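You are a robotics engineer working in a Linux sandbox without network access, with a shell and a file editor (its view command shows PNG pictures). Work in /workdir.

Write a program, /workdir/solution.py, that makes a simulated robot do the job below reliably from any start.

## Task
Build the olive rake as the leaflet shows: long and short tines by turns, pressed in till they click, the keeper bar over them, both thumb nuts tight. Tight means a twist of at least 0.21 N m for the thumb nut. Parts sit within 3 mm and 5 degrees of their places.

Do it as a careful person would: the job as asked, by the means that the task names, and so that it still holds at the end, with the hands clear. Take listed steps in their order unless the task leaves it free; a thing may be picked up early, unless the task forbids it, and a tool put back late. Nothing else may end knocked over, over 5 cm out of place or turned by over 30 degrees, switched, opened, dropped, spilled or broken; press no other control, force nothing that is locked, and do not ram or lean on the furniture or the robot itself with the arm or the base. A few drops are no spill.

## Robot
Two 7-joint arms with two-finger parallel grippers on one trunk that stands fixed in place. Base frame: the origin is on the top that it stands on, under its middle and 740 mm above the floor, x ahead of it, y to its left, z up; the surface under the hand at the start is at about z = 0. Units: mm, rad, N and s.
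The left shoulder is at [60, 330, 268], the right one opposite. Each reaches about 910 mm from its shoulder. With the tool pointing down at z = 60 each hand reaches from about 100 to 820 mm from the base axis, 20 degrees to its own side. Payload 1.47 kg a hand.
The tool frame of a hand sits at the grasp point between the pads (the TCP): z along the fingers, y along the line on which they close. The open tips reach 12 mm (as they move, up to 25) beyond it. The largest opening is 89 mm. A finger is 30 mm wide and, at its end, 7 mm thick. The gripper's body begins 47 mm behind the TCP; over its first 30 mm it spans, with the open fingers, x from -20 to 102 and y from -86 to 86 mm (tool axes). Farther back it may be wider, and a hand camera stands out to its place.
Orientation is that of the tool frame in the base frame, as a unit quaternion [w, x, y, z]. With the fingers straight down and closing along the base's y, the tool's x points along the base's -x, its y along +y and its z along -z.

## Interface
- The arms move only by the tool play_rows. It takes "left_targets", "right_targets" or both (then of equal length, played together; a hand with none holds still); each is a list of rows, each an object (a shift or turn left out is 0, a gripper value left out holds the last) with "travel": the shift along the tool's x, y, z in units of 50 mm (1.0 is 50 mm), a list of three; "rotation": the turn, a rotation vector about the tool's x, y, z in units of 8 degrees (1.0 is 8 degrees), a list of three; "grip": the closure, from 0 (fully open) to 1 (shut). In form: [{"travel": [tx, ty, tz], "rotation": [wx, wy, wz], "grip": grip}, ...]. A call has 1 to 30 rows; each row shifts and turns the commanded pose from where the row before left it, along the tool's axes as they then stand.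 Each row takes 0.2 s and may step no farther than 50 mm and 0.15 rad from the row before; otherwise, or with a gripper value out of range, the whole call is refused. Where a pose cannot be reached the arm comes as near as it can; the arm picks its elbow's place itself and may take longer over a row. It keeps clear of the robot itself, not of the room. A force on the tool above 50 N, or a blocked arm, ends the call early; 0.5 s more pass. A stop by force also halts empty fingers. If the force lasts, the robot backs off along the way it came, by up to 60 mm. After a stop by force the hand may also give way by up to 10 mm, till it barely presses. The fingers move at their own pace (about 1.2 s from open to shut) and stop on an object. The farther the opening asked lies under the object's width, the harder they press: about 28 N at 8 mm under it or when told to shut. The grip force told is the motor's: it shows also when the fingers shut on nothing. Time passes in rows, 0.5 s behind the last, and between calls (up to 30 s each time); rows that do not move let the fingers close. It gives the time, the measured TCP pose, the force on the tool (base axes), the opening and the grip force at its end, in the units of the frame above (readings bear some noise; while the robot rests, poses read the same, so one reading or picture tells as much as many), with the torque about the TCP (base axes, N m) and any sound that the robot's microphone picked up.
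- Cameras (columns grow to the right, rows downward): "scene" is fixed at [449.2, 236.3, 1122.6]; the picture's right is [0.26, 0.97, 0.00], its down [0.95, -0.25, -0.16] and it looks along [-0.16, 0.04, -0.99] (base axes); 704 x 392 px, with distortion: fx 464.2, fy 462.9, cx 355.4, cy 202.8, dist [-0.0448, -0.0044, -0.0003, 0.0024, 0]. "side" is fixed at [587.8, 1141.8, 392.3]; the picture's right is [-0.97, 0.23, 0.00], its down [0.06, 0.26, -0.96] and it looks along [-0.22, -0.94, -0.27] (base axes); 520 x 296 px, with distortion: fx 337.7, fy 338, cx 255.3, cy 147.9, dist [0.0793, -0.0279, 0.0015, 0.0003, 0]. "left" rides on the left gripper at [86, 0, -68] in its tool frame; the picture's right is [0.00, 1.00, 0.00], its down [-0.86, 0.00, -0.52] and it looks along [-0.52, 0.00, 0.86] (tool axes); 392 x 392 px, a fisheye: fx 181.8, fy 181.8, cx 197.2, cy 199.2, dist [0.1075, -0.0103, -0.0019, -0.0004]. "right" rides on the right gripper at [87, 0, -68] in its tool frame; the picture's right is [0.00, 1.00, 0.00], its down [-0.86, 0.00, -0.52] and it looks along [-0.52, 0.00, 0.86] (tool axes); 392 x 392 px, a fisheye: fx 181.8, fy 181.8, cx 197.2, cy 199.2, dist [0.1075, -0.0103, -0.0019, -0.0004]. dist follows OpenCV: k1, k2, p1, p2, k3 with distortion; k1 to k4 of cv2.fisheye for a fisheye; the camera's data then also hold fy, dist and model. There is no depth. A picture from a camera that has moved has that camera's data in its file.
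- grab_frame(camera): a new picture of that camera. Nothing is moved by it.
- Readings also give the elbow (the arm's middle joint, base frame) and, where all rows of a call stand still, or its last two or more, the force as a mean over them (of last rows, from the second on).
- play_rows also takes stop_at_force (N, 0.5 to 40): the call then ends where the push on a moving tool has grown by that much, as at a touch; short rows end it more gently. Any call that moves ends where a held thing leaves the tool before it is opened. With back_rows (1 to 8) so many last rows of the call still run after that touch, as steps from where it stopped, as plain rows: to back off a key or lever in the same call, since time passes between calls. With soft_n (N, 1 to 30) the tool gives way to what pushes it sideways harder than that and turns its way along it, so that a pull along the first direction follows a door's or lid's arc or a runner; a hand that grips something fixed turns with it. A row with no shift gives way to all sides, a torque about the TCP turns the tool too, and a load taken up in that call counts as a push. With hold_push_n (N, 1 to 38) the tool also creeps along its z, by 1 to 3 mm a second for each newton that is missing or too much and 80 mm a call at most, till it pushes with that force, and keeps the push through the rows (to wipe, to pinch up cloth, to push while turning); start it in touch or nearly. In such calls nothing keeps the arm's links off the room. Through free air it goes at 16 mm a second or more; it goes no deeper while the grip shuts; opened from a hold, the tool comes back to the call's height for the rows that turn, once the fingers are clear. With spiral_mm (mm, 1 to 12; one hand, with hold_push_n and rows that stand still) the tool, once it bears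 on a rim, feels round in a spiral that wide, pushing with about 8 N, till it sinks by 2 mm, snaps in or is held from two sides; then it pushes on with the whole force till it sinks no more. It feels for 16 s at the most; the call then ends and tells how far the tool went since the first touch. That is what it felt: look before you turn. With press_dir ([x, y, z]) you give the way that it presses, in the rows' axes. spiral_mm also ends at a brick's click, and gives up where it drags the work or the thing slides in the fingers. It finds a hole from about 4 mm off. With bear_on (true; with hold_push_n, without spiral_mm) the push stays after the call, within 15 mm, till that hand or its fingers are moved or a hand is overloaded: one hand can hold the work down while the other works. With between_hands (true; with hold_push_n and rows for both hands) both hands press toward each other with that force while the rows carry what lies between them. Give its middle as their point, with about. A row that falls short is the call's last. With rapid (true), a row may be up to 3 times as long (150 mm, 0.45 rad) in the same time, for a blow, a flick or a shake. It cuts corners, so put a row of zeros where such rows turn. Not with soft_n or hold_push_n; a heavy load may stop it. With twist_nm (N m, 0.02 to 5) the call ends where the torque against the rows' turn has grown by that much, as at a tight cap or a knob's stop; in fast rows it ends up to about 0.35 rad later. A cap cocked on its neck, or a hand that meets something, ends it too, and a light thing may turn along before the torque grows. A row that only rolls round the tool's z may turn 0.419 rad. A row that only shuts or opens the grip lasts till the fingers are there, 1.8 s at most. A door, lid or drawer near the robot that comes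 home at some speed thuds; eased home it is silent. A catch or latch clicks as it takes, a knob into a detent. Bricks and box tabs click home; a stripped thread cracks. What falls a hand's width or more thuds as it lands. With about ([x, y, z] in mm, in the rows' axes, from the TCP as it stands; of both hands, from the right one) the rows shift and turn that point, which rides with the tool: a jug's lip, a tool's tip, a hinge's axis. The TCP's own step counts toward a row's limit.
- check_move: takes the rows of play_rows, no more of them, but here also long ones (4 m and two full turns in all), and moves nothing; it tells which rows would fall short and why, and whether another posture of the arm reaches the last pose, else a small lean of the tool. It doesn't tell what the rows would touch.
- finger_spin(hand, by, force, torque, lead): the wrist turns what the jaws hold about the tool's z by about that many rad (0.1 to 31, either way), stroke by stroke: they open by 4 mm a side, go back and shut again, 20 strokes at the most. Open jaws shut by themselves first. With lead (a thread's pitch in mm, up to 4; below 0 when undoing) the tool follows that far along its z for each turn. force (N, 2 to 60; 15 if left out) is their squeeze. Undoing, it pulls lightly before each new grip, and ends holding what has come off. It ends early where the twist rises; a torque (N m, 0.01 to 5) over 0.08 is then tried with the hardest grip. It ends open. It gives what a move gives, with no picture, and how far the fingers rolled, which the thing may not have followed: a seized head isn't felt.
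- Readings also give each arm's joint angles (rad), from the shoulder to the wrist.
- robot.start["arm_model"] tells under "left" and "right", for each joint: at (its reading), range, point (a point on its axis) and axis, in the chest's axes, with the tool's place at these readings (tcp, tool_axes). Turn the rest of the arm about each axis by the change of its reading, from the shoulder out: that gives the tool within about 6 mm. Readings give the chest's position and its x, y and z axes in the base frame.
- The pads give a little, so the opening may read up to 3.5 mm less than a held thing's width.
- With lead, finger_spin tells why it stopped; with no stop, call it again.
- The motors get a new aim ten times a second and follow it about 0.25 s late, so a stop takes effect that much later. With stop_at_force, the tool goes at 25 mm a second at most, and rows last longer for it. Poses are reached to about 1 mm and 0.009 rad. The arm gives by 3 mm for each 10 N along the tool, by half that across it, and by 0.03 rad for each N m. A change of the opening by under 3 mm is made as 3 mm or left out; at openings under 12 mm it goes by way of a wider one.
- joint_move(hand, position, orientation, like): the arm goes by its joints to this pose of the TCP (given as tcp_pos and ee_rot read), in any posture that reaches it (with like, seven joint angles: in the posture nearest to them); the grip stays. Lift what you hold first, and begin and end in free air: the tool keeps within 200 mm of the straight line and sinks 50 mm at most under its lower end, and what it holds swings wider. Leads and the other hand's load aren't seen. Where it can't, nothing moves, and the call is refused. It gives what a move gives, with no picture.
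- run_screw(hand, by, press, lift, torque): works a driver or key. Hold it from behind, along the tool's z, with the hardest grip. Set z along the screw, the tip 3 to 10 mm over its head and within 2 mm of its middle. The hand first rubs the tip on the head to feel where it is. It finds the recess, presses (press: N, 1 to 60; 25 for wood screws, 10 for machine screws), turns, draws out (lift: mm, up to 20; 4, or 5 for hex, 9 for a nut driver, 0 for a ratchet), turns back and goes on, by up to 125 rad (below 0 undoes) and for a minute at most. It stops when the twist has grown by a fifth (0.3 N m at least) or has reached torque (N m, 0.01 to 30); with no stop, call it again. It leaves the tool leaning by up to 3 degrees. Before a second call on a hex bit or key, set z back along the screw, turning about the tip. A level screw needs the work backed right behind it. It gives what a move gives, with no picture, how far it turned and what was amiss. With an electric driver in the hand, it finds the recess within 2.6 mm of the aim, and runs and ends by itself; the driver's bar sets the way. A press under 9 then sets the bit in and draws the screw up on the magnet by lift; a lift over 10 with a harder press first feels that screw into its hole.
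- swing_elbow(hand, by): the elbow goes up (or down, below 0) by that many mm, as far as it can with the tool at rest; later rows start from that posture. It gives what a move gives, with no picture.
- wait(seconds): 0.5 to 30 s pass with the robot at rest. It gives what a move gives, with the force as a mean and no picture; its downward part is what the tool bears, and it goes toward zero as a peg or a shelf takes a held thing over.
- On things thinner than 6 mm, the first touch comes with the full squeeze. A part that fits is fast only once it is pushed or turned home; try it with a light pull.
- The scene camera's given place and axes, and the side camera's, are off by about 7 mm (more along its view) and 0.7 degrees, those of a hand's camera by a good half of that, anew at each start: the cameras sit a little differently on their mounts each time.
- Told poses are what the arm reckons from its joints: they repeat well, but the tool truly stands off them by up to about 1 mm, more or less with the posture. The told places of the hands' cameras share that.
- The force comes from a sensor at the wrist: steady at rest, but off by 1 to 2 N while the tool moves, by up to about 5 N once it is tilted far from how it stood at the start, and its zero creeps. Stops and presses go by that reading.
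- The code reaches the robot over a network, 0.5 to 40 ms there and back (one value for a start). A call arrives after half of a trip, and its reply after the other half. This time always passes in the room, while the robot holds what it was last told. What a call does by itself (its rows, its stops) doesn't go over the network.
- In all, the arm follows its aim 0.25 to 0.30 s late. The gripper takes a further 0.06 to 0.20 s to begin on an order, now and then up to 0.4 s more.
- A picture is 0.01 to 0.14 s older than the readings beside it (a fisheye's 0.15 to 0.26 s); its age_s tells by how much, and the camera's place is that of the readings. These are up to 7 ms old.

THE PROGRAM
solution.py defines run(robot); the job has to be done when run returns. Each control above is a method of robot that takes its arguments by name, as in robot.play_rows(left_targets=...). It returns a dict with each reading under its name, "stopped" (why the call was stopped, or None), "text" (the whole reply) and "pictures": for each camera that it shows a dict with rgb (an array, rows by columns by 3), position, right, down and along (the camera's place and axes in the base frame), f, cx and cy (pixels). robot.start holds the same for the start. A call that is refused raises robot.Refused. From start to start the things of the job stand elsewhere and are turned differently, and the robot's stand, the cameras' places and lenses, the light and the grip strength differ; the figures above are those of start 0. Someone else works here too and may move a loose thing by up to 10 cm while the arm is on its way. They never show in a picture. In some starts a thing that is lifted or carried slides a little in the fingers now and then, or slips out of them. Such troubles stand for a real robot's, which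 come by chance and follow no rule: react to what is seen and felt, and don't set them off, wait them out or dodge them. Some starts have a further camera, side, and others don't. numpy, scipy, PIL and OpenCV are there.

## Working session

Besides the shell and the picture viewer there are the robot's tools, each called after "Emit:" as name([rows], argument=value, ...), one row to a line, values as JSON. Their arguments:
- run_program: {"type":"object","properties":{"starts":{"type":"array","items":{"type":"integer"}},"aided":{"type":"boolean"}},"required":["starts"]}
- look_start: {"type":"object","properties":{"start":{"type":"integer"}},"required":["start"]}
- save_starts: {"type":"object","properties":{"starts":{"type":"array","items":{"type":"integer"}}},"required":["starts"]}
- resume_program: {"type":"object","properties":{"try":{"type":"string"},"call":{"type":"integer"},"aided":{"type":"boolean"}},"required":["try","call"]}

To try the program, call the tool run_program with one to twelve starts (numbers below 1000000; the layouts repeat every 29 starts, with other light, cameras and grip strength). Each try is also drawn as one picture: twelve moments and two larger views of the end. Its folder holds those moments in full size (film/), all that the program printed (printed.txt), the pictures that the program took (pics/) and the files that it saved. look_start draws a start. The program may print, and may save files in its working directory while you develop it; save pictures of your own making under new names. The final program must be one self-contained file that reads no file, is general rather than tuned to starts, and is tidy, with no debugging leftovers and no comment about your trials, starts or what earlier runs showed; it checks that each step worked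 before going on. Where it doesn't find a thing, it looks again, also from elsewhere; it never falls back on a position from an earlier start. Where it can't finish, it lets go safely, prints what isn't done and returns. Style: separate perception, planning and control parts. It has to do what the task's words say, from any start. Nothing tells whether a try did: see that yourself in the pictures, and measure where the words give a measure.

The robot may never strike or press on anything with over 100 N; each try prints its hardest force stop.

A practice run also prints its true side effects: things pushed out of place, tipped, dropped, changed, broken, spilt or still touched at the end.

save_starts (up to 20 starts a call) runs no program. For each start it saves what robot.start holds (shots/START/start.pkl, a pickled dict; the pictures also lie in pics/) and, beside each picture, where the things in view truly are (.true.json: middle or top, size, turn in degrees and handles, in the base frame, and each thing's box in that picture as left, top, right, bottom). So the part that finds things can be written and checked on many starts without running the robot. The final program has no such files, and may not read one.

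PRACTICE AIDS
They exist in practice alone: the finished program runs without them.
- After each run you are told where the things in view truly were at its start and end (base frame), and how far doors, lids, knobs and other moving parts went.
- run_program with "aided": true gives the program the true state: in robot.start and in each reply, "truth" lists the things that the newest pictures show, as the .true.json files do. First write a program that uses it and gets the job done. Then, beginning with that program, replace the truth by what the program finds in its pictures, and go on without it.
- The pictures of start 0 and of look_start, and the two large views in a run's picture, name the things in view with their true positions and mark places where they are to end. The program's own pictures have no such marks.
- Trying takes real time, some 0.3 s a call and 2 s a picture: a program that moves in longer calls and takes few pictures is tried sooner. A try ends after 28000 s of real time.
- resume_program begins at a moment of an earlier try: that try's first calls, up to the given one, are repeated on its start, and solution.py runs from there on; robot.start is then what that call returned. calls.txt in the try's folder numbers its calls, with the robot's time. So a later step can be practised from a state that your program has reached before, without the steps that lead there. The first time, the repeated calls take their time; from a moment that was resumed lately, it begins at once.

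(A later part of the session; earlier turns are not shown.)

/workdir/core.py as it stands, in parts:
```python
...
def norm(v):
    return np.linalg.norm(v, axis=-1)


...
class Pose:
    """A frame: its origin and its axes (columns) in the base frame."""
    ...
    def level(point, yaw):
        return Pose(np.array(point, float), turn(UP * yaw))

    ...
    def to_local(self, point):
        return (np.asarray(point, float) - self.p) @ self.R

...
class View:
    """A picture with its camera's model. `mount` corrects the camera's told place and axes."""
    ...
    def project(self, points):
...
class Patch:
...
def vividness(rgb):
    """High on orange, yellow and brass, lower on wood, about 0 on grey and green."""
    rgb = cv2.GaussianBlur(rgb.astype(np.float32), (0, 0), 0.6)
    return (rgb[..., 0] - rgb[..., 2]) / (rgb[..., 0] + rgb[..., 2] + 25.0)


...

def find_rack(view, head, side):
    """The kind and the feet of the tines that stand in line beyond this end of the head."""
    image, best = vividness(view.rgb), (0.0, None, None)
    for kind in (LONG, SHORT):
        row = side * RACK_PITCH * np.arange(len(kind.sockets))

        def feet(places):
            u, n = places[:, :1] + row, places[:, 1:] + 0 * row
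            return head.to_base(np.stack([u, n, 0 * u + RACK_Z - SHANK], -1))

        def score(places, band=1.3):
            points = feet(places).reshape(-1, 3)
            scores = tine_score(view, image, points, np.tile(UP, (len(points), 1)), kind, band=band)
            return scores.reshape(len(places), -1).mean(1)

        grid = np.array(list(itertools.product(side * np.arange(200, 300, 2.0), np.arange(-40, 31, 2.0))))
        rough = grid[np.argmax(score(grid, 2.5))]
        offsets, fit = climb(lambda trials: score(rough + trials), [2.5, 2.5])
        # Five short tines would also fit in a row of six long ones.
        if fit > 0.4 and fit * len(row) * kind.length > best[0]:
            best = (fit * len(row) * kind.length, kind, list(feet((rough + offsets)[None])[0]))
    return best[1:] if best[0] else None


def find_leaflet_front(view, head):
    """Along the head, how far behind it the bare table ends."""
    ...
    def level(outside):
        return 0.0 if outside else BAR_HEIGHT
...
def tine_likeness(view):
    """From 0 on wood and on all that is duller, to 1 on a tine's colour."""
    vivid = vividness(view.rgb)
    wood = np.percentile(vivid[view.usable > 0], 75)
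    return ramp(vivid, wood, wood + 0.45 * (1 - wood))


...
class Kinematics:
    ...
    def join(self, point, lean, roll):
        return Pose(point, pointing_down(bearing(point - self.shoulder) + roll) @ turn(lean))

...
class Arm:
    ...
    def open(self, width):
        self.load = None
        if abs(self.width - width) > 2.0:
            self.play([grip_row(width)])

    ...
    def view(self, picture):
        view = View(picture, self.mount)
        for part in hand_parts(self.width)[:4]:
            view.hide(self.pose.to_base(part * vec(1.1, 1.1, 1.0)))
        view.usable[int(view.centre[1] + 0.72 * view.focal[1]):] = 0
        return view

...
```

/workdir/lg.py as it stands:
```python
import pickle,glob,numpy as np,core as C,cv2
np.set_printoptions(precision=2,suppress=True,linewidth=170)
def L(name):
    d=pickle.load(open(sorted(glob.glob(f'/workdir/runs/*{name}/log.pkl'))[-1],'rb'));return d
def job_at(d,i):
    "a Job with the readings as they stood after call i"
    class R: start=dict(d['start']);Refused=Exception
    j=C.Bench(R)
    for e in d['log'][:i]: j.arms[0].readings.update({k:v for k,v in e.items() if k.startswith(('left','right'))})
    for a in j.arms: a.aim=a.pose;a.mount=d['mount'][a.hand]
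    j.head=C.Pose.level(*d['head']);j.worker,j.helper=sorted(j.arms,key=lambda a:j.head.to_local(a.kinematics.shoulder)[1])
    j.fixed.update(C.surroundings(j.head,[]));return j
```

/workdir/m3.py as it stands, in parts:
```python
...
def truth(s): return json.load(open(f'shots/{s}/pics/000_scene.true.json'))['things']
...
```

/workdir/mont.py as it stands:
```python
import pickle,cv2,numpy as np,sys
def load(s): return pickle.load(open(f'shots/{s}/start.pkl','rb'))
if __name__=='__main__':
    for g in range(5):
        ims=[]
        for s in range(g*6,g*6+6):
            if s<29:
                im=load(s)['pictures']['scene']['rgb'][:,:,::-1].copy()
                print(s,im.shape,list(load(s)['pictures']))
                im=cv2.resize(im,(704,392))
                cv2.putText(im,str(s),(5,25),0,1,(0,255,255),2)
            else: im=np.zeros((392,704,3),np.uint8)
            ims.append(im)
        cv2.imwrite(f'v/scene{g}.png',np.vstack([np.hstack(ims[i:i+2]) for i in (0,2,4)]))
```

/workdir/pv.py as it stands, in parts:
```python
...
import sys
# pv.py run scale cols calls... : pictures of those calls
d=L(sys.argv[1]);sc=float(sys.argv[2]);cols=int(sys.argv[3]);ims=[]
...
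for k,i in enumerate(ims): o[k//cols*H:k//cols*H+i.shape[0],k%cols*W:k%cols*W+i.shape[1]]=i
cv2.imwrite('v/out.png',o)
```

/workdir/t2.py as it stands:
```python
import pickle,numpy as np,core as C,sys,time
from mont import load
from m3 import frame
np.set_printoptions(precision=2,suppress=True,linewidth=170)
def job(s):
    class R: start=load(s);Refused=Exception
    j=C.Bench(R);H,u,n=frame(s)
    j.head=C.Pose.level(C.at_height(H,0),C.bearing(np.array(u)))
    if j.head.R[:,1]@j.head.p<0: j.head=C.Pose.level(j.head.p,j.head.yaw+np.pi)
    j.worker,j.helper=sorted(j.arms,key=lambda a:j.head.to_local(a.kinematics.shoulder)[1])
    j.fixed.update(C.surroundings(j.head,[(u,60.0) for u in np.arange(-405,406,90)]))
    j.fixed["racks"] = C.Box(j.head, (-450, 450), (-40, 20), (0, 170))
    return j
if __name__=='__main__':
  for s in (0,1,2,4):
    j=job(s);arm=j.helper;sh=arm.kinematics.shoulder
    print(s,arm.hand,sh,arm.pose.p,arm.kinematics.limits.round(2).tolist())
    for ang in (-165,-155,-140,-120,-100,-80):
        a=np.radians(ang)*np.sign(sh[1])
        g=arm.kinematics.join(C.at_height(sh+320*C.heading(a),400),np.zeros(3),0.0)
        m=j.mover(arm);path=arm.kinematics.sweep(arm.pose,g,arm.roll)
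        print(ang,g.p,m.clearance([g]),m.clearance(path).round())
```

```bash
cd /workdir && python - <<'E'
from lg import *
for f in sorted(glob.glob('runs/*/log.pkl')):
    d=pickle.load(open(f,'rb'))
    if not isinstance(d,dict) or 'log' not in d: continue
    log=d['log'];n=0
    for i,e in enumerate(log):
        if 'left the' in (e.get('stopped') or ''):
            h='left' if 'left hand' in e['stopped'] else 'right'
            pv=[x for x in log[:i] if 'clock' in x]
            print(f[5:-8],i+1,e['stopped'][:22],e['clock'],'prev',[(x['clock'],x[h+'_width'],x[h+'_gripper_force']) for x in pv[-3:]],'now',e[h+'_width'],e[h+'_tcp_pos'][2],[s for s in e.get('stack',[]) if s not in('play','follow','go','shift')][:2])
E
grep -c . runs/*/printed.txt | tr '\n' ' '
```

```text
020_start88 180 stopped in row 14 (lef 214.5 prev [(208.4, 22.1, 0.1), (209.8, 6.3, 27.1), (211.1, 6.3, 27.6)] now 0.0 251.7 ['carry_tine', 'set_tines']
021_start5 139 stopped in row 13 (rig 169.2 prev [(163.6, 22.1, 0.1), (164.9, 6.4, 27.3), (166.3, 6.4, 26.7)] now 0.0 289.8 ['carry_tine', 'set_tines']
022_start5 298 stopped in row 4 (righ 386.0 prev [(382.4, 49.9, 0.1), (383.8, 32.0, 27.6), (384.8, 32.0, 27.9)] now 0.0 80.7 ['pick', 'take']
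022_start5 447 stopped in row 5 (righ 568.0 prev [(563.4, 27.5, 27.7), (564.4, 27.5, 27.9), (565.8, 27.5, 28.2)] now 0.0 166.9 ['take_route', 'travel']
022_start5 677 stopped in row 19 (rig 904.8 prev [(898.1, 27.5, 28.5), (899.1, 27.5, 27.7), (900.5, 27.5, 27.9)] now 0.0 148.6 ['take_route', 'carry']
022_start5 718 stopped in row 1 (righ 951.1 prev [(948.2, 45.1, 0.0), (949.6, 29.6, 27.7), (950.6, 29.1, 0.3)] now 17.6 43.4 ['pick', 'take']
022_start5 817 stopped in row 9 (righ 1037.4 prev [(1033.0, 16.8, 28.1), (1034.0, 16.8, 28.1), (1034.8, 16.8, 27.9)] now 0.0 320.9 ['take_route', 'travel']
022_start88 86 stopped in row 21 (lef 111.8 prev [(104.3, 22.1, 0.1), (105.7, 6.3, 27.1), (107.3, 6.3, 27.5)] now 0.0 266.4 ['take_route', 'carry']
runs/003_start0/printed.txt:74 runs/004_start0/printed.txt:23 runs/005_start0/printed.txt:33 runs/006_start0/printed.txt:159 runs/007_start0/printed.txt:247 runs/008_start0/printed.txt:62 runs/009_start0/printed.txt:43 runs/010_start0/printed.txt:64 runs/011_start0/printed.txt:23 runs/012_start0/printed.txt:62 runs/013_start0/printed.txt:11 runs/014_start0/printed.txt:34 runs/016_start58/printed.txt:15 runs/016_start59/printed.txt:26 runs/016_start60/printed.txt:15 runs/016_start62/printed.txt:20 runs/017_start87/printed.txt:20 runs/017_start88/printed.txt:20 runs/017_start89/printed.txt:20 runs/017_start91/printed.txt:20 runs/018_start1/printed.txt:23 runs/018_start4/printed.txt:21 runs/019_start1/printed.txt:8 runs/020_start87/printed.txt:33 runs/020_start88/printed.txt:34 runs/020_start89/printed.txt:32 runs/020_start91/printed.txt:32 runs/021_start3/printed.txt:10 runs/021_start5/printed.txt:32 runs/021_start6/printed.txt:15 runs/021_start8/printed.txt:10 runs/022_start39/printed.txt:14 runs/022_start46/printed.txt:2 runs/022_start5/printed.txt:25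 runs/022_start88/printed.txt:111 
```

```bash
cd /workdir && python - <<'E'
from lg import *
for nm in ['022_start5','022_start46','022_start39','020_start87','020_start89','020_start91']:
    d=L(nm);H=C.Pose.level(*d['head']);h=job_at(d,1).worker.hand;out=[]
    for i,e in enumerate(d['log']):
        st=e.get('stack',[])
        if 'stop_at_force' in e['kw'] and h+'_tcp_pos' in e:
            p=H.to_local(e[h+'_tcp_pos'])
            if abs(abs(p[0])-152)<8 and abs(p[1])<8 and 160<p[2]<200 and 25<e[h+'_width']<31:
                f=np.array(e[h+'_wrist_force'])@H.R
                out.append(f"{i+1}:({p[0]:.1f},{p[1]:.1f},{p[2]:.1f}|{f[0]:.1f},{f[1]:.1f},{f[2]:.1f})")
    print(nm,len(out));print(' '.join(out))
E
```

```text
022_start5 39
350:(-152.5,-0.6,189.1|0.3,-0.1,-0.7) 354:(-155.3,-1.2,190.1|0.0,-0.6,0.6) 358:(-149.8,-0.8,190.3|-0.4,0.2,0.2) 362:(-154.0,-3.4,190.1|0.1,0.1,0.6) 365:(-154.6,1.3,189.9|0.1,0.0,-0.1) 369:(-151.1,-3.6,190.1|-0.1,0.1,0.5) 372:(-151.5,1.8,190.0|-0.1,-0.6,0.4) 375:(-156.7,-3.1,189.9|-0.2,-0.4,0.1) 379:(-155.8,1.4,189.8|-0.1,-0.5,0.3) 383:(-148.4,-3.0,189.9|-0.3,-0.0,0.4) 387:(-150.1,1.1,189.6|-0.1,0.1,0.3) 391:(-157.7,-1.1,189.6|-0.3,-0.3,0.4) 395:(-148.1,-1.1,189.9|0.4,-0.6,0.6) 398:(-152.4,-5.4,189.5|-0.1,0.1,0.2) 402:(-152.9,2.7,189.7|-0.3,-0.0,0.4) 405:(-155.2,-5.3,189.5|0.1,0.2,0.4) 409:(-155.4,2.8,189.4|-0.1,-0.5,0.5) 413:(-150.2,-5.4,189.4|0.2,-0.6,0.5) 417:(-150.5,3.3,189.5|0.2,0.1,0.2) 473:(-152.9,-0.9,189.5|0.0,-0.3,-0.8) 477:(-154.4,-0.7,190.6|-0.1,-0.5,0.1) 481:(-149.9,-1.3,190.6|-0.3,-0.0,0.4) 484:(-153.6,-3.5,190.5|-0.3,-0.7,0.5) 488:(-154.0,1.4,190.6|-0.2,-0.2,0.1) 492:(-151.1,-3.1,190.6|-0.1,-0.6,0.5) 496:(-152.6,1.0,190.5|0.1,-0.3,0.5) 500:(-156.8,-3.3,190.8|-0.1,-0.6,0.7) 503:(-156.5,1.3,190.6|0.0,-0.7,0.7) 507:(-149.2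,-2.9,190.4|-0.1,-0.7,0.8) 510:(-149.0,1.3,190.3|0.3,-0.6,0.4) 513:(-157.7,-0.3,190.4|0.0,-0.3,0.3) 517:(-148.3,-0.6,190.3|-0.1,-0.4,0.7) 521:(-153.4,-5.2,190.4|-0.4,-0.4,0.6) 524:(-153.2,3.1,190.3|-0.3,-0.4,0.9) 528:(-155.5,-5.0,190.3|-0.1,-0.2,0.7) 532:(-156.0,3.4,190.1|-0.3,-0.6,0.4) 536:(-150.9,-5.0,190.3|-0.1,-0.5,0.8) 539:(-150.2,3.1,190.4|0.1,-0.3,0.4) 577:(-151.4,-0.8,179.5|-0.1,-1.6,0.6)
022_start46 9
388:(-153.7,0.6,189.6|-0.3,0.7,-1.0) 392:(-156.2,0.6,190.1|-0.6,0.4,-0.5) 396:(-151.7,0.4,191.1|0.1,0.8,0.4) 399:(-154.7,-0.5,180.9|-0.6,1.2,0.6) 507:(151.7,0.2,190.2|-0.4,0.5,-0.8) 511:(153.7,0.8,191.3|-0.7,-0.0,0.6) 514:(149.1,0.1,191.2|-0.8,0.6,0.6) 518:(152.0,2.3,191.0|-0.1,1.0,0.3) 522:(152.3,-0.7,180.7|-0.4,1.8,0.5)
022_start39 1
364:(-153.6,0.6,180.0|-0.4,0.6,0.4)
020_start87 2
313:(-151.9,-0.1,180.8|0.1,-0.7,0.2) 439:(150.5,0.5,179.7|0.1,-0.6,0.3)
020_start89 2
323:(-150.3,0.9,180.1|-0.4,-0.5,0.5) 426:(152.3,1.4,180.0|-0.3,-0.4,0.4)
020_start91 2
310:(-153.1,-1.7,180.2|0.1,0.6,-0.1) 414:(151.8,-0.4,180.6|-0.2,-0.4,-0.4)
```

```bash
cd /workdir && python - <<'E'
from lg import *
d=L('022_start5');H=C.Pose.level(*d['head'])
for i,e in enumerate(d['log']):
    if e['call']=='grab_frame' and i>330:
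        n=[(H.to_local(t['centre']).round(1).tolist(),t.get('tilt')) for t in e['truth'] if t['name']=='thumb nut']
        print(i+1,[s for s in e['stack'] if s not in('look','<genexpr>','look_at')][:2],n)
E
python - <<'E'
import json,glob
f=sorted(glob.glob('/workdir/shots/0/*/*scene.true.json')+glob.glob('/workdir/shots/0/*scene.true.json'))[0]
T=json.load(open(f))
T=T if isinstance(T,list) else T.get('things',T)
for t in T:
    if 'tine' not in t['name']: print(t)
E
```

```text
335 ['take', 'attempt'] [([194.7, -130.8, 8.0], 0), ([239.8, -240.2, 8.0], 0)]
347 ['start', 'attempt'] [([-151.7, -0.3, 194.0], 0), ([239.8, -240.2, 8.0], 0)]
429 ['table_views', 'find'] [([179.1, -115.3, 8.0], 0), ([239.8, -240.2, 8.0], 0)]
433 ['look_closely', 'find'] [([179.1, -115.3, 8.0], 0), ([239.8, -240.2, 8.0], 0)]
438 ['take', 'attempt'] [([179.1, -115.3, 8.0], 0), ([239.8, -240.2, 8.0], 0)]
451 ['table_views', 'find'] [([178.4, -114.6, 8.0], 0), ([239.8, -240.2, 8.0], 0)]
455 ['look_closely', 'find'] [([178.4, -114.6, 8.0], 0), ([239.8, -240.2, 8.0], 0)]
460 ['take', 'attempt'] [([178.4, -114.6, 8.0], 0), ([239.8, -240.2, 8.0], 0)]
470 ['start', 'attempt'] [([178.4, -114.6, 8.0], 0), ([-151.7, -0.3, 193.0], 1)]
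553 ['table_views', 'find'] [([178.4, -114.6, 8.0], 0), ([258.3, -114.9, 8.0], 0)]
557 ['look_closely', 'find'] [([178.4, -114.6, 8.0], 0), ([258.3, -114.9, 8.0], 0)]
562 ['take', 'attempt'] [([178.4, -114.6, 8.0], 0), ([258.3, -114.9, 8.0], 0)]
574 ['start', 'attempt'] [([178.4, -114.6, 8.0], 0), ([-151.0, -1.0, 193.0], 0)]
658 ['look_from_afar', 'table_views'] [([178.4, -114.6, 8.0], 0), ([-152.4, -1.0, 150.0], 0)]
663 ['look_closely', 'find'] [([178.4, -114.6, 8.0], 0), ([-152.4, -1.0, 150.0], 0)]
668 ['take', 'attempt'] [([178.4, -114.6, 8.0], 0), ([-152.4, -1.0, 150.0], 0)]
681 ['table_views', 'find'] [([150.5, -56.1, 14.0], 147), ([-152.4, -1.0, 150.0], 0)]
685 ['look_closely', 'find'] [([150.5, -56.1, 14.0], 147), ([-152.4, -1.0, 150.0], 0)]
690 ['take', 'attempt'] [([150.5, -56.1, 14.0], 147), ([-152.4, -1.0, 150.0], 0)]
704 ['table_views', 'find'] [([180.5, -116.7, 8.0], 180), ([-152.4, -1.0, 150.0], 0)]
708 ['look_closely', 'find'] [([180.5, -116.7, 8.0], 180), ([-152.4, -1.0, 150.0], 0)]
712 ['take', 'attempt'] [([180.5, -116.7, 8.0], 180), ([-152.4, -1.0, 150.0], 0)]
722 ['table_views', 'find'] [([187.5, -108.2, 289.0], 180), ([-152.4, -1.0, 150.0], 0)]
726 ['look_closely', 'find'] [([70.2, -255.2, 120.0], 160), ([-152.4, -1.0, 150.0], 0)]
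730 ['look_closely', 'find'] [([34.0, -240.5, 119.0], 160), ([-152.4, -1.0, 150.0], 0)]
733 ['look_from_afar', 'table_views'] [([296.1, -331.1, 370.0], 180), ([-152.4, -1.0, 150.0], 0)]
737 ['table_views', 'find'] [([181.5, -169.8, 290.0], 180), ([-152.4, -1.0, 150.0], 0)]
741 ['look_closely', 'find'] [([-29.1, -194.9, 115.0], 180), ([-152.4, -1.0, 150.0], 0)]
745 ['look_closely', 'find'] [([-33.6, -149.6, 115.0], 180), ([-152.4, -1.0, 150.0], 0)]
749 ['table_views', 'find'] [([11.4, -98.5, 290.0], 180), ([-152.4, -1.0, 150.0], 0)]
753 ['look_closely', 'find'] [([-199.8, -139.8, 115.0], 180), ([-152.4, -1.0, 150.0], 0)]
757 ['look_closely', 'find'] [([-214.7, -136.4, 115.0], 180), ([-152.4, -1.0, 150.0], 0)]
761 ['table_views', 'find'] [([387.0, -122.8, 290.0], 180), ([-152.4, -1.0, 150.0], 0)]
765 ['look_closely', 'find'] [([262.6, -288.2, 115.0], 180), ([-152.4, -1.0, 150.0], 0)]
769 ['look_closely', 'find'] [([252.7, -274.1, 115.0], 180), ([-152.4, -1.0, 150.0], 0)]
773 ['table_views', 'find'] [([253.0, 90.1, 290.0], 180), ([-152.4, -1.0, 150.0], 0)]
777 ['look_closely', 'find'] [([222.9, -117.9, 116.0], 180), ([-152.4, -1.0, 150.0], 0)]
781 ['look_closely', 'find'] [([184.7, -109.7, 116.0], 180), ([-152.4, -1.0, 150.0], 0)]
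785 ['table_views', 'find'] [([329.7, -270.2, 290.0], 180), ([-152.4, -1.0, 150.0], 0)]
789 ['table_views', 'find'] [([4.7, 110.8, 289.0], 180), ([-152.4, -1.0, 150.0], 0)]
793 ['table_views', 'find'] [([-166.5, -158.8, 289.0], 180), ([-152.4, -1.0, 150.0], 0)]
797 ['look_closely', 'find'] [([-228.4, -377.6, 115.0], 180), ([-152.4, -1.0, 150.0], 0)]
801 ['look_closely', 'find'] [([-232.0, -354.2, 116.0], 180), ([-152.4, -1.0, 150.0], 0)]
807 ['table_views', 'find'] [([525.6, 8.7, 289.0], 180), ([-152.4, -1.0, 150.0], 0)]
811 ['look_closely', 'find'] [([348.6, -215.6, 116.0], 180), ([-152.4, -1.0, 150.0], 0)]
815 ['look_closely', 'find'] [([339.5, -250.3, 116.0], 180), ([-152.4, -1.0, 150.0], 0)]
821 ['table_views', 'find'] [([464.6, -377.0, 14.0], 90), ([-152.4, -1.0, 150.0], 0)]
825 ['look_closely', 'find'] [([464.6, -377.0, 14.0], 90), ([-152.4, -1.0, 150.0], 0)]
828 ['look_from_afar', 'table_views'] [([464.6, -377.0, 14.0], 90), ([-152.4, -1.0, 150.0], 0)]
832 ['table_views', 'find'] [([464.6, -377.0, 14.0], 90), ([-152.4, -1.0, 150.0], 0)]
836 ['look_closely', 'find'] [([464.6, -377.0, 14.0], 90), ([-152.4, -1.0, 150.0], 0)]
841 ['take', 'attempt'] [([464.6, -377.0, 14.0], 90), ([-152.4, -1.0, 150.0], 0)]
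852 ['table_views', 'find'] [([462.5, -370.6, 14.0], 90), ([-152.4, -1.0, 150.0], 0)]
856 ['look_closely', 'find'] [([462.5, -370.6, 14.0], 90), ([-152.4, -1.0, 150.0], 0)]
860 ['take', 'attempt'] [([462.5, -370.6, 14.0], 90), ([-152.4, -1.0, 150.0], 0)]
871 ['table_views', 'find'] [([461.8, -371.3, 14.0], 90), ([-152.4, -1.0, 150.0], 0)]
875 ['look_closely', 'find'] [([461.8, -371.3, 14.0], 90), ([-152.4, -1.0, 150.0], 0)]
878 ['look_from_afar', 'table_views'] [([461.8, -371.3, 14.0], 90), ([-152.4, -1.0, 150.0], 0)]
882 ['table_views', 'find'] [([461.8, -371.3, 14.0], 90), ([-152.4, -1.0, 150.0], 0)]
886 ['look_closely', 'find'] [([461.8, -371.3, 14.0], 90), ([-152.4, -1.0, 150.0], 0)]
890 ['table_views', 'find'] [([461.8, -371.3, 14.0], 90), ([-152.4, -1.0, 150.0], 0)]
895 ['look_closely', 'find'] [([461.8, -371.3, 14.0], 90), ([-152.4, -1.0, 150.0], 0)]
900 ['table_views', 'find'] [([461.8, -371.3, 14.0], 90), ([-152.4, -1.0, 150.0], 0)]
904 ['table_views', 'find'] [([461.8, -371.3, 14.0], 90), ([-152.4, -1.0, 150.0], 0)]
909 ['table_views', 'find'] [([461.8, -371.3, 14.0], 90), ([-152.4, -1.0, 150.0], 0)]
913 ['table_views', 'find'] [([461.8, -371.3, 14.0], 90), ([-152.4, -1.0, 150.0], 0)]
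917 ['table_views', 'find'] [([461.8, -371.3, 14.0], 90), ([-152.4, -1.0, 150.0], 0)]
922 ['table_views', 'find'] [([461.8, -371.3, 14.0], 90), ([-152.4, -1.0, 150.0], 0)]
926 ['table_views', 'find'] [([461.8, -371.3, 14.0], 90), ([-152.4, -1.0, 150.0], 0)]
930 ['table_views', 'find'] [([461.8, -371.3, 14.0], 90), ([-152.4, -1.0, 150.0], 0)]
934 ['table_views', 'find'] [([461.8, -371.3, 14.0], 90), ([-152.4, -1.0, 150.0], 0)]
939 ['table_views', 'find'] [([461.8, -371.3, 14.0], 90), ([-152.4, -1.0, 150.0], 0)]
944 ['table_views', 'find'] [([461.8, -371.3, 14.0], 90), ([-152.4, -1.0, 150.0], 0)]
948 ['look_from_afar', 'table_views'] [([461.8, -371.3, 14.0], 90), ([-152.4, -1.0, 150.0], 0)]
953 ['table_views', 'find'] [([461.8, -371.3, 14.0], 90), ([-152.4, -1.0, 150.0], 0)]
957 ['table_views', 'find'] [([461.8, -371.3, 14.0], 90), ([-152.4, -1.0, 150.0], 0)]
961 ['table_views', 'find'] [([461.8, -371.3, 14.0], 90), ([-152.4, -1.0, 150.0], 0)]
965 ['table_views', 'find'] [([461.8, -371.3, 14.0], 90), ([-152.4, -1.0, 150.0], 0)]
969 ['table_views', 'find'] [([461.8, -371.3, 14.0], 90), ([-152.4, -1.0, 150.0], 0)]
973 ['table_views', 'find'] [([461.8, -371.3, 14.0], 90), ([-152.4, -1.0, 150.0], 0)]
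977 ['table_views', 'find'] [([461.8, -371.3, 14.0], 90), ([-152.4, -1.0, 150.0], 0)]
981 ['table_views', 'find'] [([461.8, -371.3, 14.0], 90), ([-152.4, -1.0, 150.0], 0)]
986 ['look_closely', 'find'] [([461.8, -371.3, 14.0], 90), ([-152.4, -1.0, 150.0], 0)]
991 ['table_views', 'find'] [([461.8, -371.3, 14.0], 90), ([-152.4, -1.0, 150.0], 0)]
995 ['table_views', 'find'] [([461.8, -371.3, 14.0], 90), ([-152.4, -1.0, 150.0], 0)]
1000 ['look_closely', 'find'] [([461.8, -371.3, 14.0], 90), ([-152.4, -1.0, 150.0], 0)]
1004 ['table_views', 'find'] [([461.8, -371.3, 14.0], 90), ([-152.4, -1.0, 150.0], 0)]
1008 ['look_closely', 'find'] [([461.8, -371.3, 14.0], 90), ([-152.4, -1.0, 150.0], 0)]
1012 ['table_views', 'find'] [([461.8, -371.3, 14.0], 90), ([-152.4, -1.0, 150.0], 0)]
1016 ['table_views', 'find'] [([461.8, -371.3, 14.0], 90), ([-152.4, -1.0, 150.0], 0)]
1019 ['look_from_afar', 'table_views'] [([461.8, -371.3, 14.0], 90), ([-152.4, -1.0, 150.0], 0)]
1023 ['table_views', 'find'] [([461.8, -371.3, 14.0], 90), ([-152.4, -1.0, 150.0], 0)]
1027 ['table_views', 'find'] [([461.8, -371.3, 14.0], 90), ([-152.4, -1.0, 150.0], 0)]
1031 ['look_closely', 'find'] [([461.8, -371.3, 14.0], 90), ([-152.4, -1.0, 150.0], 0)]
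1035 ['table_views', 'find'] [([461.8, -371.3, 14.0], 90), ([-152.4, -1.0, 150.0], 0)]
1039 ['table_views', 'find'] [([461.8, -371.3, 14.0], 90), ([-152.4, -1.0, 150.0], 0)]
1043 ['look_closely', 'find'] [([461.8, -371.3, 14.0], 90), ([-152.4, -1.0, 150.0], 0)]
1048 ['table_views', 'find'] [([461.8, -371.3, 14.0], 90), ([-152.4, -1.0, 150.0], 0)]
1053 ['look_closely', 'find'] [([461.8, -371.3, 14.0], 90), ([-152.4, -1.0, 150.0], 0)]
1058 ['table_views', 'find'] [([461.8, -371.3, 14.0], 90), ([-152.4, -1.0, 150.0], 0)]
1062 ['table_views', 'find'] [([461.8, -371.3, 14.0], 90), ([-152.4, -1.0, 150.0], 0)]
1067 ['table_views', 'find'] [([461.8, -371.3, 14.0], 90), ([-152.4, -1.0, 150.0], 0)]
1071 ['table_views', 'find'] [([461.8, -371.3, 14.0], 90), ([-152.4, -1.0, 150.0], 0)]
1075 ['table_views', 'find'] [([461.8, -371.3, 14.0], 90), ([-152.4, -1.0, 150.0], 0)]
1079 ['table_views', 'find'] [([461.8, -371.3, 14.0], 90), ([-152.4, -1.0, 150.0], 0)]
1083 ['table_views', 'find'] [([461.8, -371.3, 14.0], 90), ([-152.4, -1.0, 150.0], 0)]
1088 ['table_views', 'find'] [([461.8, -371.3, 14.0], 90), ([-152.4, -1.0, 150.0], 0)]
1092 ['look_from_afar', 'table_views'] [([461.8, -371.3, 14.0], 90), ([-152.4, -1.0, 150.0], 0)]
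1097 ['table_views', 'find'] [([461.8, -371.3, 14.0], 90), ([-152.4, -1.0, 150.0], 0)]
1101 ['table_views', 'find'] [([461.8, -371.3, 14.0], 90), ([-152.4, -1.0, 150.0], 0)]
1106 ['table_views', 'find'] [([461.8, -371.3, 14.0], 90), ([-152.4, -1.0, 150.0], 0)]
1110 ['table_views', 'find'] [([461.8, -371.3, 14.0], 90), ([-152.4, -1.0, 150.0], 0)]
1114 ['table_views', 'find'] [([461.8, -371.3, 14.0], 90), ([-152.4, -1.0, 150.0], 0)]
1118 ['table_views', 'find'] [([461.8, -371.3, 14.0], 90), ([-152.4, -1.0, 150.0], 0)]
1122 ['table_views', 'find'] [([461.8, -371.3, 14.0], 90), ([-152.4, -1.0, 150.0], 0)]
1127 ['table_views', 'find'] [([461.8, -371.3, 14.0], 90), ([-152.4, -1.0, 150.0], 0)]
1132 ['look_closely', 'find'] [([461.8, -371.3, 14.0], 90), ([-152.4, -1.0, 150.0], 0)]
1137 ['table_views', 'find'] [([461.8, -371.3, 14.0], 90), ([-152.4, -1.0, 150.0], 0)]
1141 ['table_views', 'find'] [([461.8, -371.3, 14.0], 90), ([-152.4, -1.0, 150.0], 0)]
1145 ['look_closely', 'find'] [([461.8, -371.3, 14.0], 90), ([-152.4, -1.0, 150.0], 0)]
1149 ['table_views', 'find'] [([461.8, -371.3, 14.0], 90), ([-152.4, -1.0, 150.0], 0)]
1153 ['look_closely', 'find'] [([461.8, -371.3, 14.0], 90), ([-152.4, -1.0, 150.0], 0)]
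1157 ['take', 'attempt'] [([461.8, -371.3, 14.0], 90), ([-152.4, -1.0, 150.0], 0)]
1168 ['table_views', 'find'] [([461.8, -371.3, 14.0], 90), ([-152.4, -1.0, 150.0], 0)]
1172 ['look_closely', 'find'] [([461.8, -371.3, 14.0], 90), ([-152.4, -1.0, 150.0], 0)]
1175 ['look_from_afar', 'table_views'] [([461.8, -371.3, 14.0], 90), ([-152.4, -1.0, 150.0], 0)]
1181 ['look_closely', 'find'] [([461.8, -371.3, 14.0], 90), ([-152.4, -1.0, 150.0], 0)]
1187 ['table_views', 'find'] [([461.8, -371.3, 14.0], 90), ([-152.4, -1.0, 150.0], 0)]
1191 ['look_closely', 'find'] [([461.8, -371.3, 14.0], 90), ([-152.4, -1.0, 150.0], 0)]
1196 ['table_views', 'find'] [([461.8, -371.3, 14.0], 90), ([-152.4, -1.0, 150.0], 0)]
1200 ['look_closely', 'find'] [([461.8, -371.3, 14.0], 90), ([-152.4, -1.0, 150.0], 0)]
1204 ['take', 'attempt'] [([461.8, -371.3, 14.0], 90), ([-152.4, -1.0, 150.0], 0)]
1208 ['table_views', 'find'] [([461.8, -371.3, 14.0], 90), ([-152.4, -1.0, 150.0], 0)]
1212 ['look_closely', 'find'] [([461.8, -371.3, 14.0], 90), ([-152.4, -1.0, 150.0], 0)]
1215 ['look_from_afar', 'table_views'] [([461.8, -371.3, 14.0], 90), ([-152.4, -1.0, 150.0], 0)]
1220 ['look_closely', 'find'] [([461.8, -371.3, 14.0], 90), ([-152.4, -1.0, 150.0], 0)]
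1225 ['table_views', 'find'] [([461.8, -371.3, 14.0], 90), ([-152.4, -1.0, 150.0], 0)]
1229 ['look_closely', 'find'] [([461.8, -371.3, 14.0], 90), ([-152.4, -1.0, 150.0], 0)]
1233 ['table_views', 'find'] [([461.8, -371.3, 14.0], 90), ([-152.4, -1.0, 150.0], 0)]
1237 ['look_closely', 'find'] [([461.8, -371.3, 14.0], 90), ([-152.4, -1.0, 150.0], 0)]
1241 ['take', 'attempt'] [([461.8, -371.3, 14.0], 90), ([-152.4, -1.0, 150.0], 0)]
1245 ['table_views', 'find'] [([461.8, -371.3, 14.0], 90), ([-152.4, -1.0, 150.0], 0)]
1249 ['look_closely', 'find'] [([461.8, -371.3, 14.0], 90), ([-152.4, -1.0, 150.0], 0)]
1252 ['look_from_afar', 'table_views'] [([461.8, -371.3, 14.0], 90), ([-152.4, -1.0, 150.0], 0)]
1256 ['table_views', 'find'] [([461.8, -371.3, 14.0], 90), ([-152.4, -1.0, 150.0], 0)]
1261 ['look_closely', 'find'] [([461.8, -371.3, 14.0], 90), ([-152.4, -1.0, 150.0], 0)]
1265 ['take', 'attempt'] [([461.8, -371.3, 14.0], 90), ([-152.4, -1.0, 150.0], 0)]
1277 ['table_views', 'find'] [([462.5, -372.0, 14.0], 90), ([-152.4, -1.0, 150.0], 0)]
1281 ['look_closely', 'find'] [([462.5, -372.0, 14.0], 90), ([-152.4, -1.0, 150.0], 0)]
1284 ['look_from_afar', 'table_views'] [([462.5, -372.0, 14.0], 90), ([-152.4, -1.0, 150.0], 0)]
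1288 ['table_views', 'find'] [([462.5, -372.0, 14.0], 90), ([-152.4, -1.0, 150.0], 0)]
1292 ['look_closely', 'find'] [([462.5, -372.0, 14.0], 90), ([-152.4, -1.0, 150.0], 0)]
1296 ['table_views', 'find'] [([462.5, -372.0, 14.0], 90), ([-152.4, -1.0, 150.0], 0)]
1300 ['look_closely', 'find'] [([462.5, -372.0, 14.0], 90), ([-152.4, -1.0, 150.0], 0)]
1304 ['take', 'attempt'] [([462.5, -372.0, 14.0], 90), ([-152.4, -1.0, 150.0], 0)]
1308 ['table_views', 'find'] [([462.5, -372.0, 14.0], 90), ([-152.4, -1.0, 150.0], 0)]
1312 ['look_closely', 'find'] [([462.5, -372.0, 14.0], 90), ([-152.4, -1.0, 150.0], 0)]
1316 ['take', 'attempt'] [([462.5, -372.0, 14.0], 90), ([-152.4, -1.0, 150.0], 0)]
1320 ['table_views', 'find'] [([462.5, -372.0, 14.0], 90), ([-152.4, -1.0, 150.0], 0)]
1324 ['look_closely', 'find'] [([462.5, -372.0, 14.0], 90), ([-152.4, -1.0, 150.0], 0)]
1328 ['take', 'attempt'] [([462.5, -372.0, 14.0], 90), ([-152.4, -1.0, 150.0], 0)]
1338 ['table_views', 'find'] [([462.5, -372.0, 14.0], 90), ([-152.4, -1.0, 150.0], 0)]
1342 ['look_closely', 'find'] [([462.5, -372.0, 14.0], 90), ([-152.4, -1.0, 150.0], 0)]
1345 ['look_from_afar', 'table_views'] [([462.5, -372.0, 14.0], 90), ([-152.4, -1.0, 150.0], 0)]
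1349 ['table_views', 'find'] [([462.5, -372.0, 14.0], 90), ([-152.4, -1.0, 150.0], 0)]
1353 ['look_closely', 'find'] [([462.5, -372.0, 14.0], 90), ([-152.4, -1.0, 150.0], 0)]
1357 ['table_views', 'find'] [([462.5, -372.0, 14.0], 90), ([-152.4, -1.0, 150.0], 0)]
1361 ['look_closely', 'find'] [([462.5, -372.0, 14.0], 90), ([-152.4, -1.0, 150.0], 0)]
1365 ['table_views', 'find'] [([462.5, -372.0, 14.0], 90), ([-152.4, -1.0, 150.0], 0)]
1369 ['table_views', 'find'] [([462.5, -372.0, 14.0], 90), ([-152.4, -1.0, 150.0], 0)]
1373 ['table_views', 'find'] [([462.5, -372.0, 14.0], 90), ([-152.4, -1.0, 150.0], 0)]
1377 ['table_views', 'find'] [([462.5, -372.0, 14.0], 90), ([-152.4, -1.0, 150.0], 0)]
1381 ['table_views', 'find'] [([462.5, -372.0, 14.0], 90), ([-152.4, -1.0, 150.0], 0)]
1385 ['table_views', 'find'] [([462.5, -372.0, 14.0], 90), ([-152.4, -1.0, 150.0], 0)]
1389 ['table_views', 'find'] [([462.5, -372.0, 14.0], 90), ([-152.4, -1.0, 150.0], 0)]
1394 ['table_views', 'find'] [([462.5, -372.0, 14.0], 90), ([-152.4, -1.0, 150.0], 0)]
1399 ['table_views', 'find'] [([462.5, -372.0, 14.0], 90), ([-152.4, -1.0, 150.0], 0)]
1403 ['table_views', 'find'] [([462.5, -372.0, 14.0], 90), ([-152.4, -1.0, 150.0], 0)]
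{'name': 'keeper bar', 'centre': [462.0, 499.0, 6.0], 'size': [340.0, 32.0, 12.0], 'yaw': -111.0, 'tilt': 0, 'foot_top_z': [0.0, 12.0], 'box': [386, 241, 528, 269]}
{'name': 'thumb nut', 'centre': [179.0, 355.0, 8.0], 'size': [30.0, 30.0, 16.0], 'yaw': 128.0, 'tilt': 0, 'foot_top_z': [0.0, 16.0], 'box': [362, 154, 375, 166]}
{'name': 'thumb nut', 'centre': [115.0, 111.0, 8.0], 'size': [30.0, 30.0, 16.0], 'yaw': -156.0, 'tilt': 0, 'foot_top_z': [0.0, 16.0], 'box': [260, 154, 273, 167]}
{'name': 'leaflet', 'centre': [547.0, 100.0, 133.0], 'size': [420.0, 193.0, 265.0], 'yaw': -132.0, 'tilt': 0, 'foot_top_z': [0.0, 265.0], 'box': [205, 257, 404, 414]}
{'name': 'rake head', 'centre': [382.0, 184.0, 88.0], 'size': [340.0, 32.0, 144.0], 'yaw': -135.0, 'tilt': 0, 'foot_top_z': [16.0, 160.0], 'box': [249, 211, 391, 301]}
```

```bash
cd /workdir && python - <<'E'
from lg import *
d=L('022_start5');ims=[]
for c in (335,347,663,685,690,708,712,722,825,841,856,860):
    e=d['log'][c-1];p=list(e['pictures'].values())[0];v=C.View(p,d['mount']['right'])
    ts=[t for t in e['truth'] if t['name']=='thumb nut'];t=ts[0]
    q=v.project(np.array(t['centre'],float)).round().astype(int)
    r=int(181*32/C.norm(v.position-t['centre']))
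    im=cv2.copyMakeBorder(p['rgb'][:,:,::-1],100,100,100,100,0)[q[1]+100-r:q[1]+100+r,q[0]+100-r:q[0]+100+r]
    im=cv2.resize(im,(220,220),interpolation=cv2.INTER_CUBIC);cv2.putText(im,f"{c} t{t['tilt']}",(3,14),0,.5,(0,255,255),1);ims.append(im)
cv2.imwrite('v/out.png',np.vstack([np.hstack(ims[:6]),np.hstack(ims[6:])]))
E
```

```text
(no output)
```

View /workdir/v/out.png

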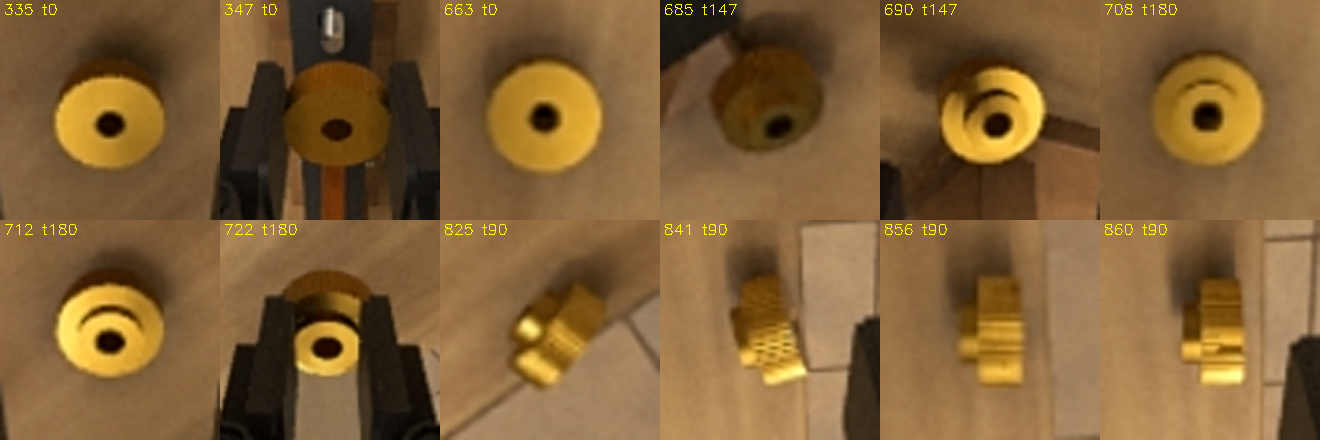

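```bash
cd /workdir && python - <<'E'
from lg import *
ims=[]
for nm in ['022_start5','022_start46','022_start39','022_start88','020_start87','020_start89','020_start91','021_start3','021_start6','021_start8']:
    d=L(nm)
    es=[(i,e) for i,e in enumerate(d['log']) if e['call']=='grab_frame' and 'scene' not in e['pictures'] and 'look_at' in e['stack'] and 'find_rack' not in e['stack']]
    i,e=es[-1 if nm not in('022_start5',) else 12];p=list(e['pictures'].values())[0];j=job_at(d,i);v=j.worker.view(p)
    lk=C.tine_likeness(v);vv=C.vividness(v.rgb)
    a=np.vstack([p['rgb'][:340,:,::-1],cv2.cvtColor((lk*255*(v.usable>0)+40*(v.usable==0)).astype(np.uint8),8)[:340]])
    a=cv2.resize(a,None,fx=.72,fy=.72,interpolation=cv2.INTER_AREA);cv2.putText(a,nm[4:]+' %.2f'%np.percentile(vv[v.usable>0],75),(3,14),0,.5,(0,255,255),1);ims.append(a)
cv2.imwrite('v/out.png',np.vstack([np.hstack(ims[:5]),np.hstack(ims[5:])]))
E
```

```text
(no output)
```

View /workdir/v/out.png

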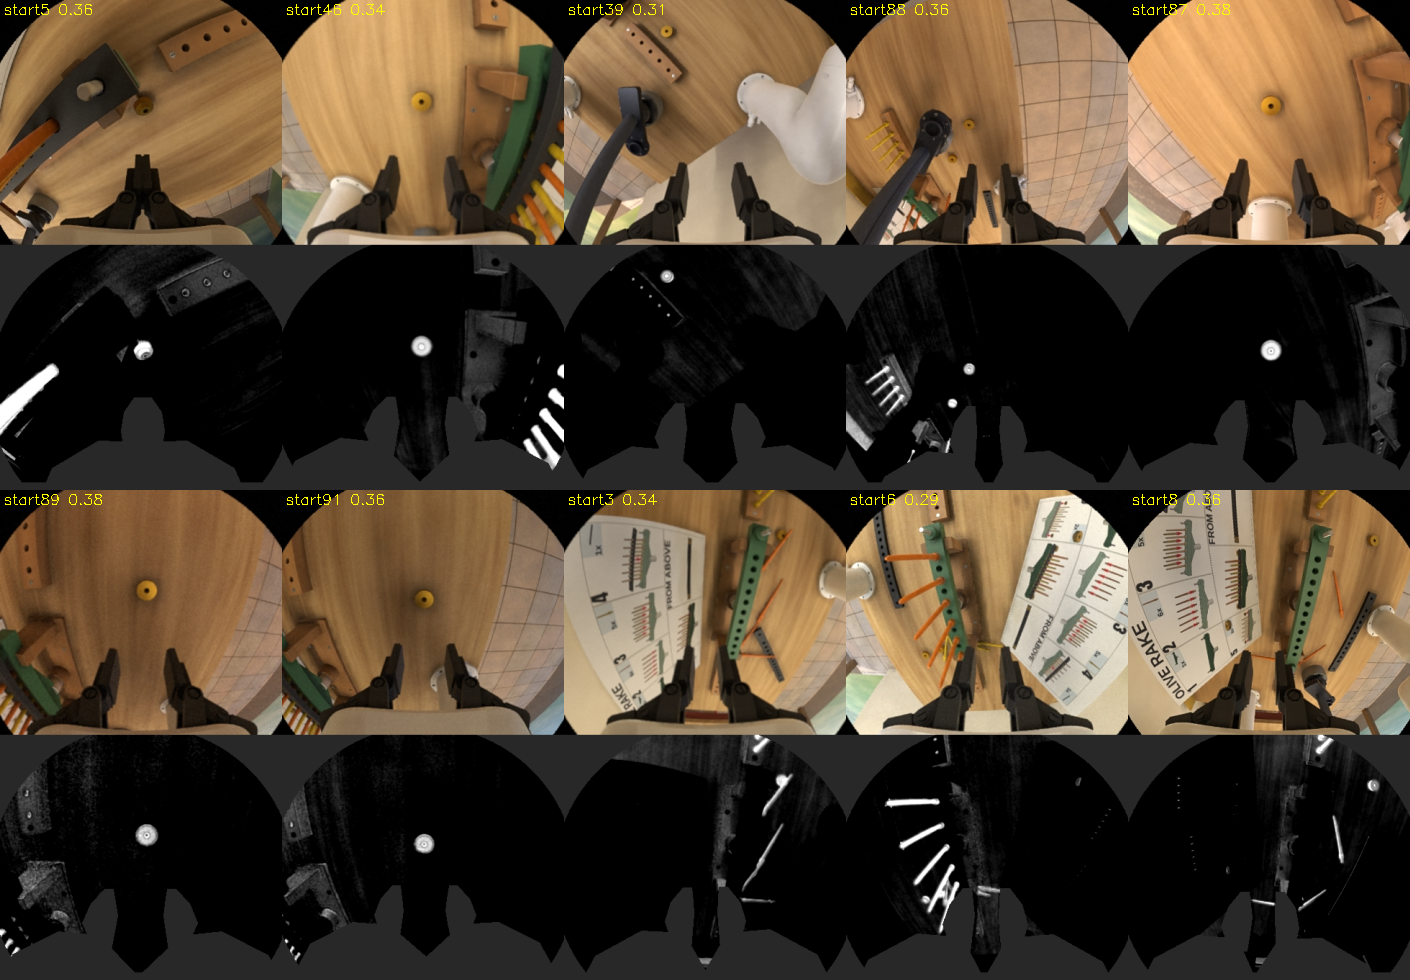

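```bash
cd /workdir && python - <<'E'
from t2 import *
from m3 import truth
out=[]
for s in range(29):
    j=job(s);T=truth(s);l=[t for t in T if t['name']=='leaflet']
    nuts=[j.head.to_local(t['centre'])[:2].round().astype(int).tolist() for t in T if t['name']=='thumb nut']
    out.append(f"{s}:"+(str(j.head.to_local(l[0]['centre'])[:2].round().astype(int).tolist())+f" yaw {(l[0]['yaw']-np.degrees(j.head.yaw)+90)%180-90:.0f}" if l else '-')+f" nuts {nuts}")
print('\n'.join(out))
from lg import *
for nm in ['022_start39','022_start5','022_start46']:
    d=L(nm);i=[i for i,e in enumerate(d['log']) if e['call']=='grab_frame' and e['stack'][1]=='attempt'][0]
    j=job_at(d,i);v=j.worker.view(list(d['log'][i]['pictures'].values())[0])
    print(nm,i+1,[(int(a),int(b)) for a,b in C.find_leaflet_front(v,j.head)])
E
```

```text
0:[-57, 176] yaw 3 nuts [[23, -264], [240, -137]]
1:[-125, 274] yaw -1 nuts [[205, -160], [311, -246]]
2:[-66, 241] yaw -2 nuts [[206, -195], [286, -165]]
3:[-63, 180] yaw 3 nuts [[192, -100], [332, -82]]
4:[5, 209] yaw 8 nuts [[205, -57], [186, -250]]
5:[25, 264] yaw 15 nuts [[194, -131], [239, -240]]
6:[-8, 261] yaw -18 nuts [[170, -113], [191, -180]]
7:[-120, 173] yaw 6 nuts [[213, -179], [284, -88]]
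8:[62, 216] yaw 9 nuts [[211, -188], [354, -248]]
9:[-117, 192] yaw 5 nuts [[48, -190], [233, -100]]
10:[-45, 298] yaw -11 nuts [[299, 53], [304, -194]]
11:[-110, 220] yaw 16 nuts [[19, -103], [180, -201]]
12:[-45, 178] yaw -2 nuts [[216, -166], [221, -106]]
13:[9, 303] yaw -7 nuts [[280, -148], [375, -95]]
14:[-124, 252] yaw 5 nuts [[257, -151], [316, -153]]
15:[16, 291] yaw 3 nuts [[96, -156], [216, -148]]
16:[28, 272] yaw -15 nuts [[316, -80], [269, -182]]
17:[-110, 230] yaw -13 nuts [[168, -91], [329, -93]]
18:[34, 201] yaw -4 nuts [[176, -248], [271, -172]]
19:[-78, 250] yaw 12 nuts [[60, -95], [309, -134]]
20:[-46, 296] yaw 2 nuts [[121, -117], [300, -116]]
21:[-49, 236] yaw 17 nuts [[127, -78], [306, 46]]
22:[4, 245] yaw 18 nuts [[277, -202], [293, -81]]
23:[102, 242] yaw 13 nuts [[155, -129], [269, -242]]
24:[-88, 220] yaw 7 nuts [[86, -122], [317, -109]]
25:[-47, 241] yaw 7 nuts [[201, -115], [276, -287]]
26:[52, 207] yaw 4 nuts [[86, -285], [255, -104]]
27:[-135, 267] yaw -7 nuts [[189, -74], [290, -69]]
28:[-98, 243] yaw -17 nuts [[127, -156], [268, -114]]
022_start39 30 [(-405, 55), (-315, 55), (-225, 225), (-135, 210), (-45, 195), (45, 175), (135, 170), (225, 55), (315, 55), (405, 55)]
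022_start5 30 [(-405, 55), (-315, 55), (-225, 55), (-135, 125), (-45, 135), (45, 160), (135, 185), (225, 55), (315, 55), (405, 55)]
022_start46 34 [(-405, 200), (-315, 170), (-225, 150), (-135, 130), (-45, 105), (45, 95), (135, 80), (225, 55), (315, 55), (405, 55)]
```

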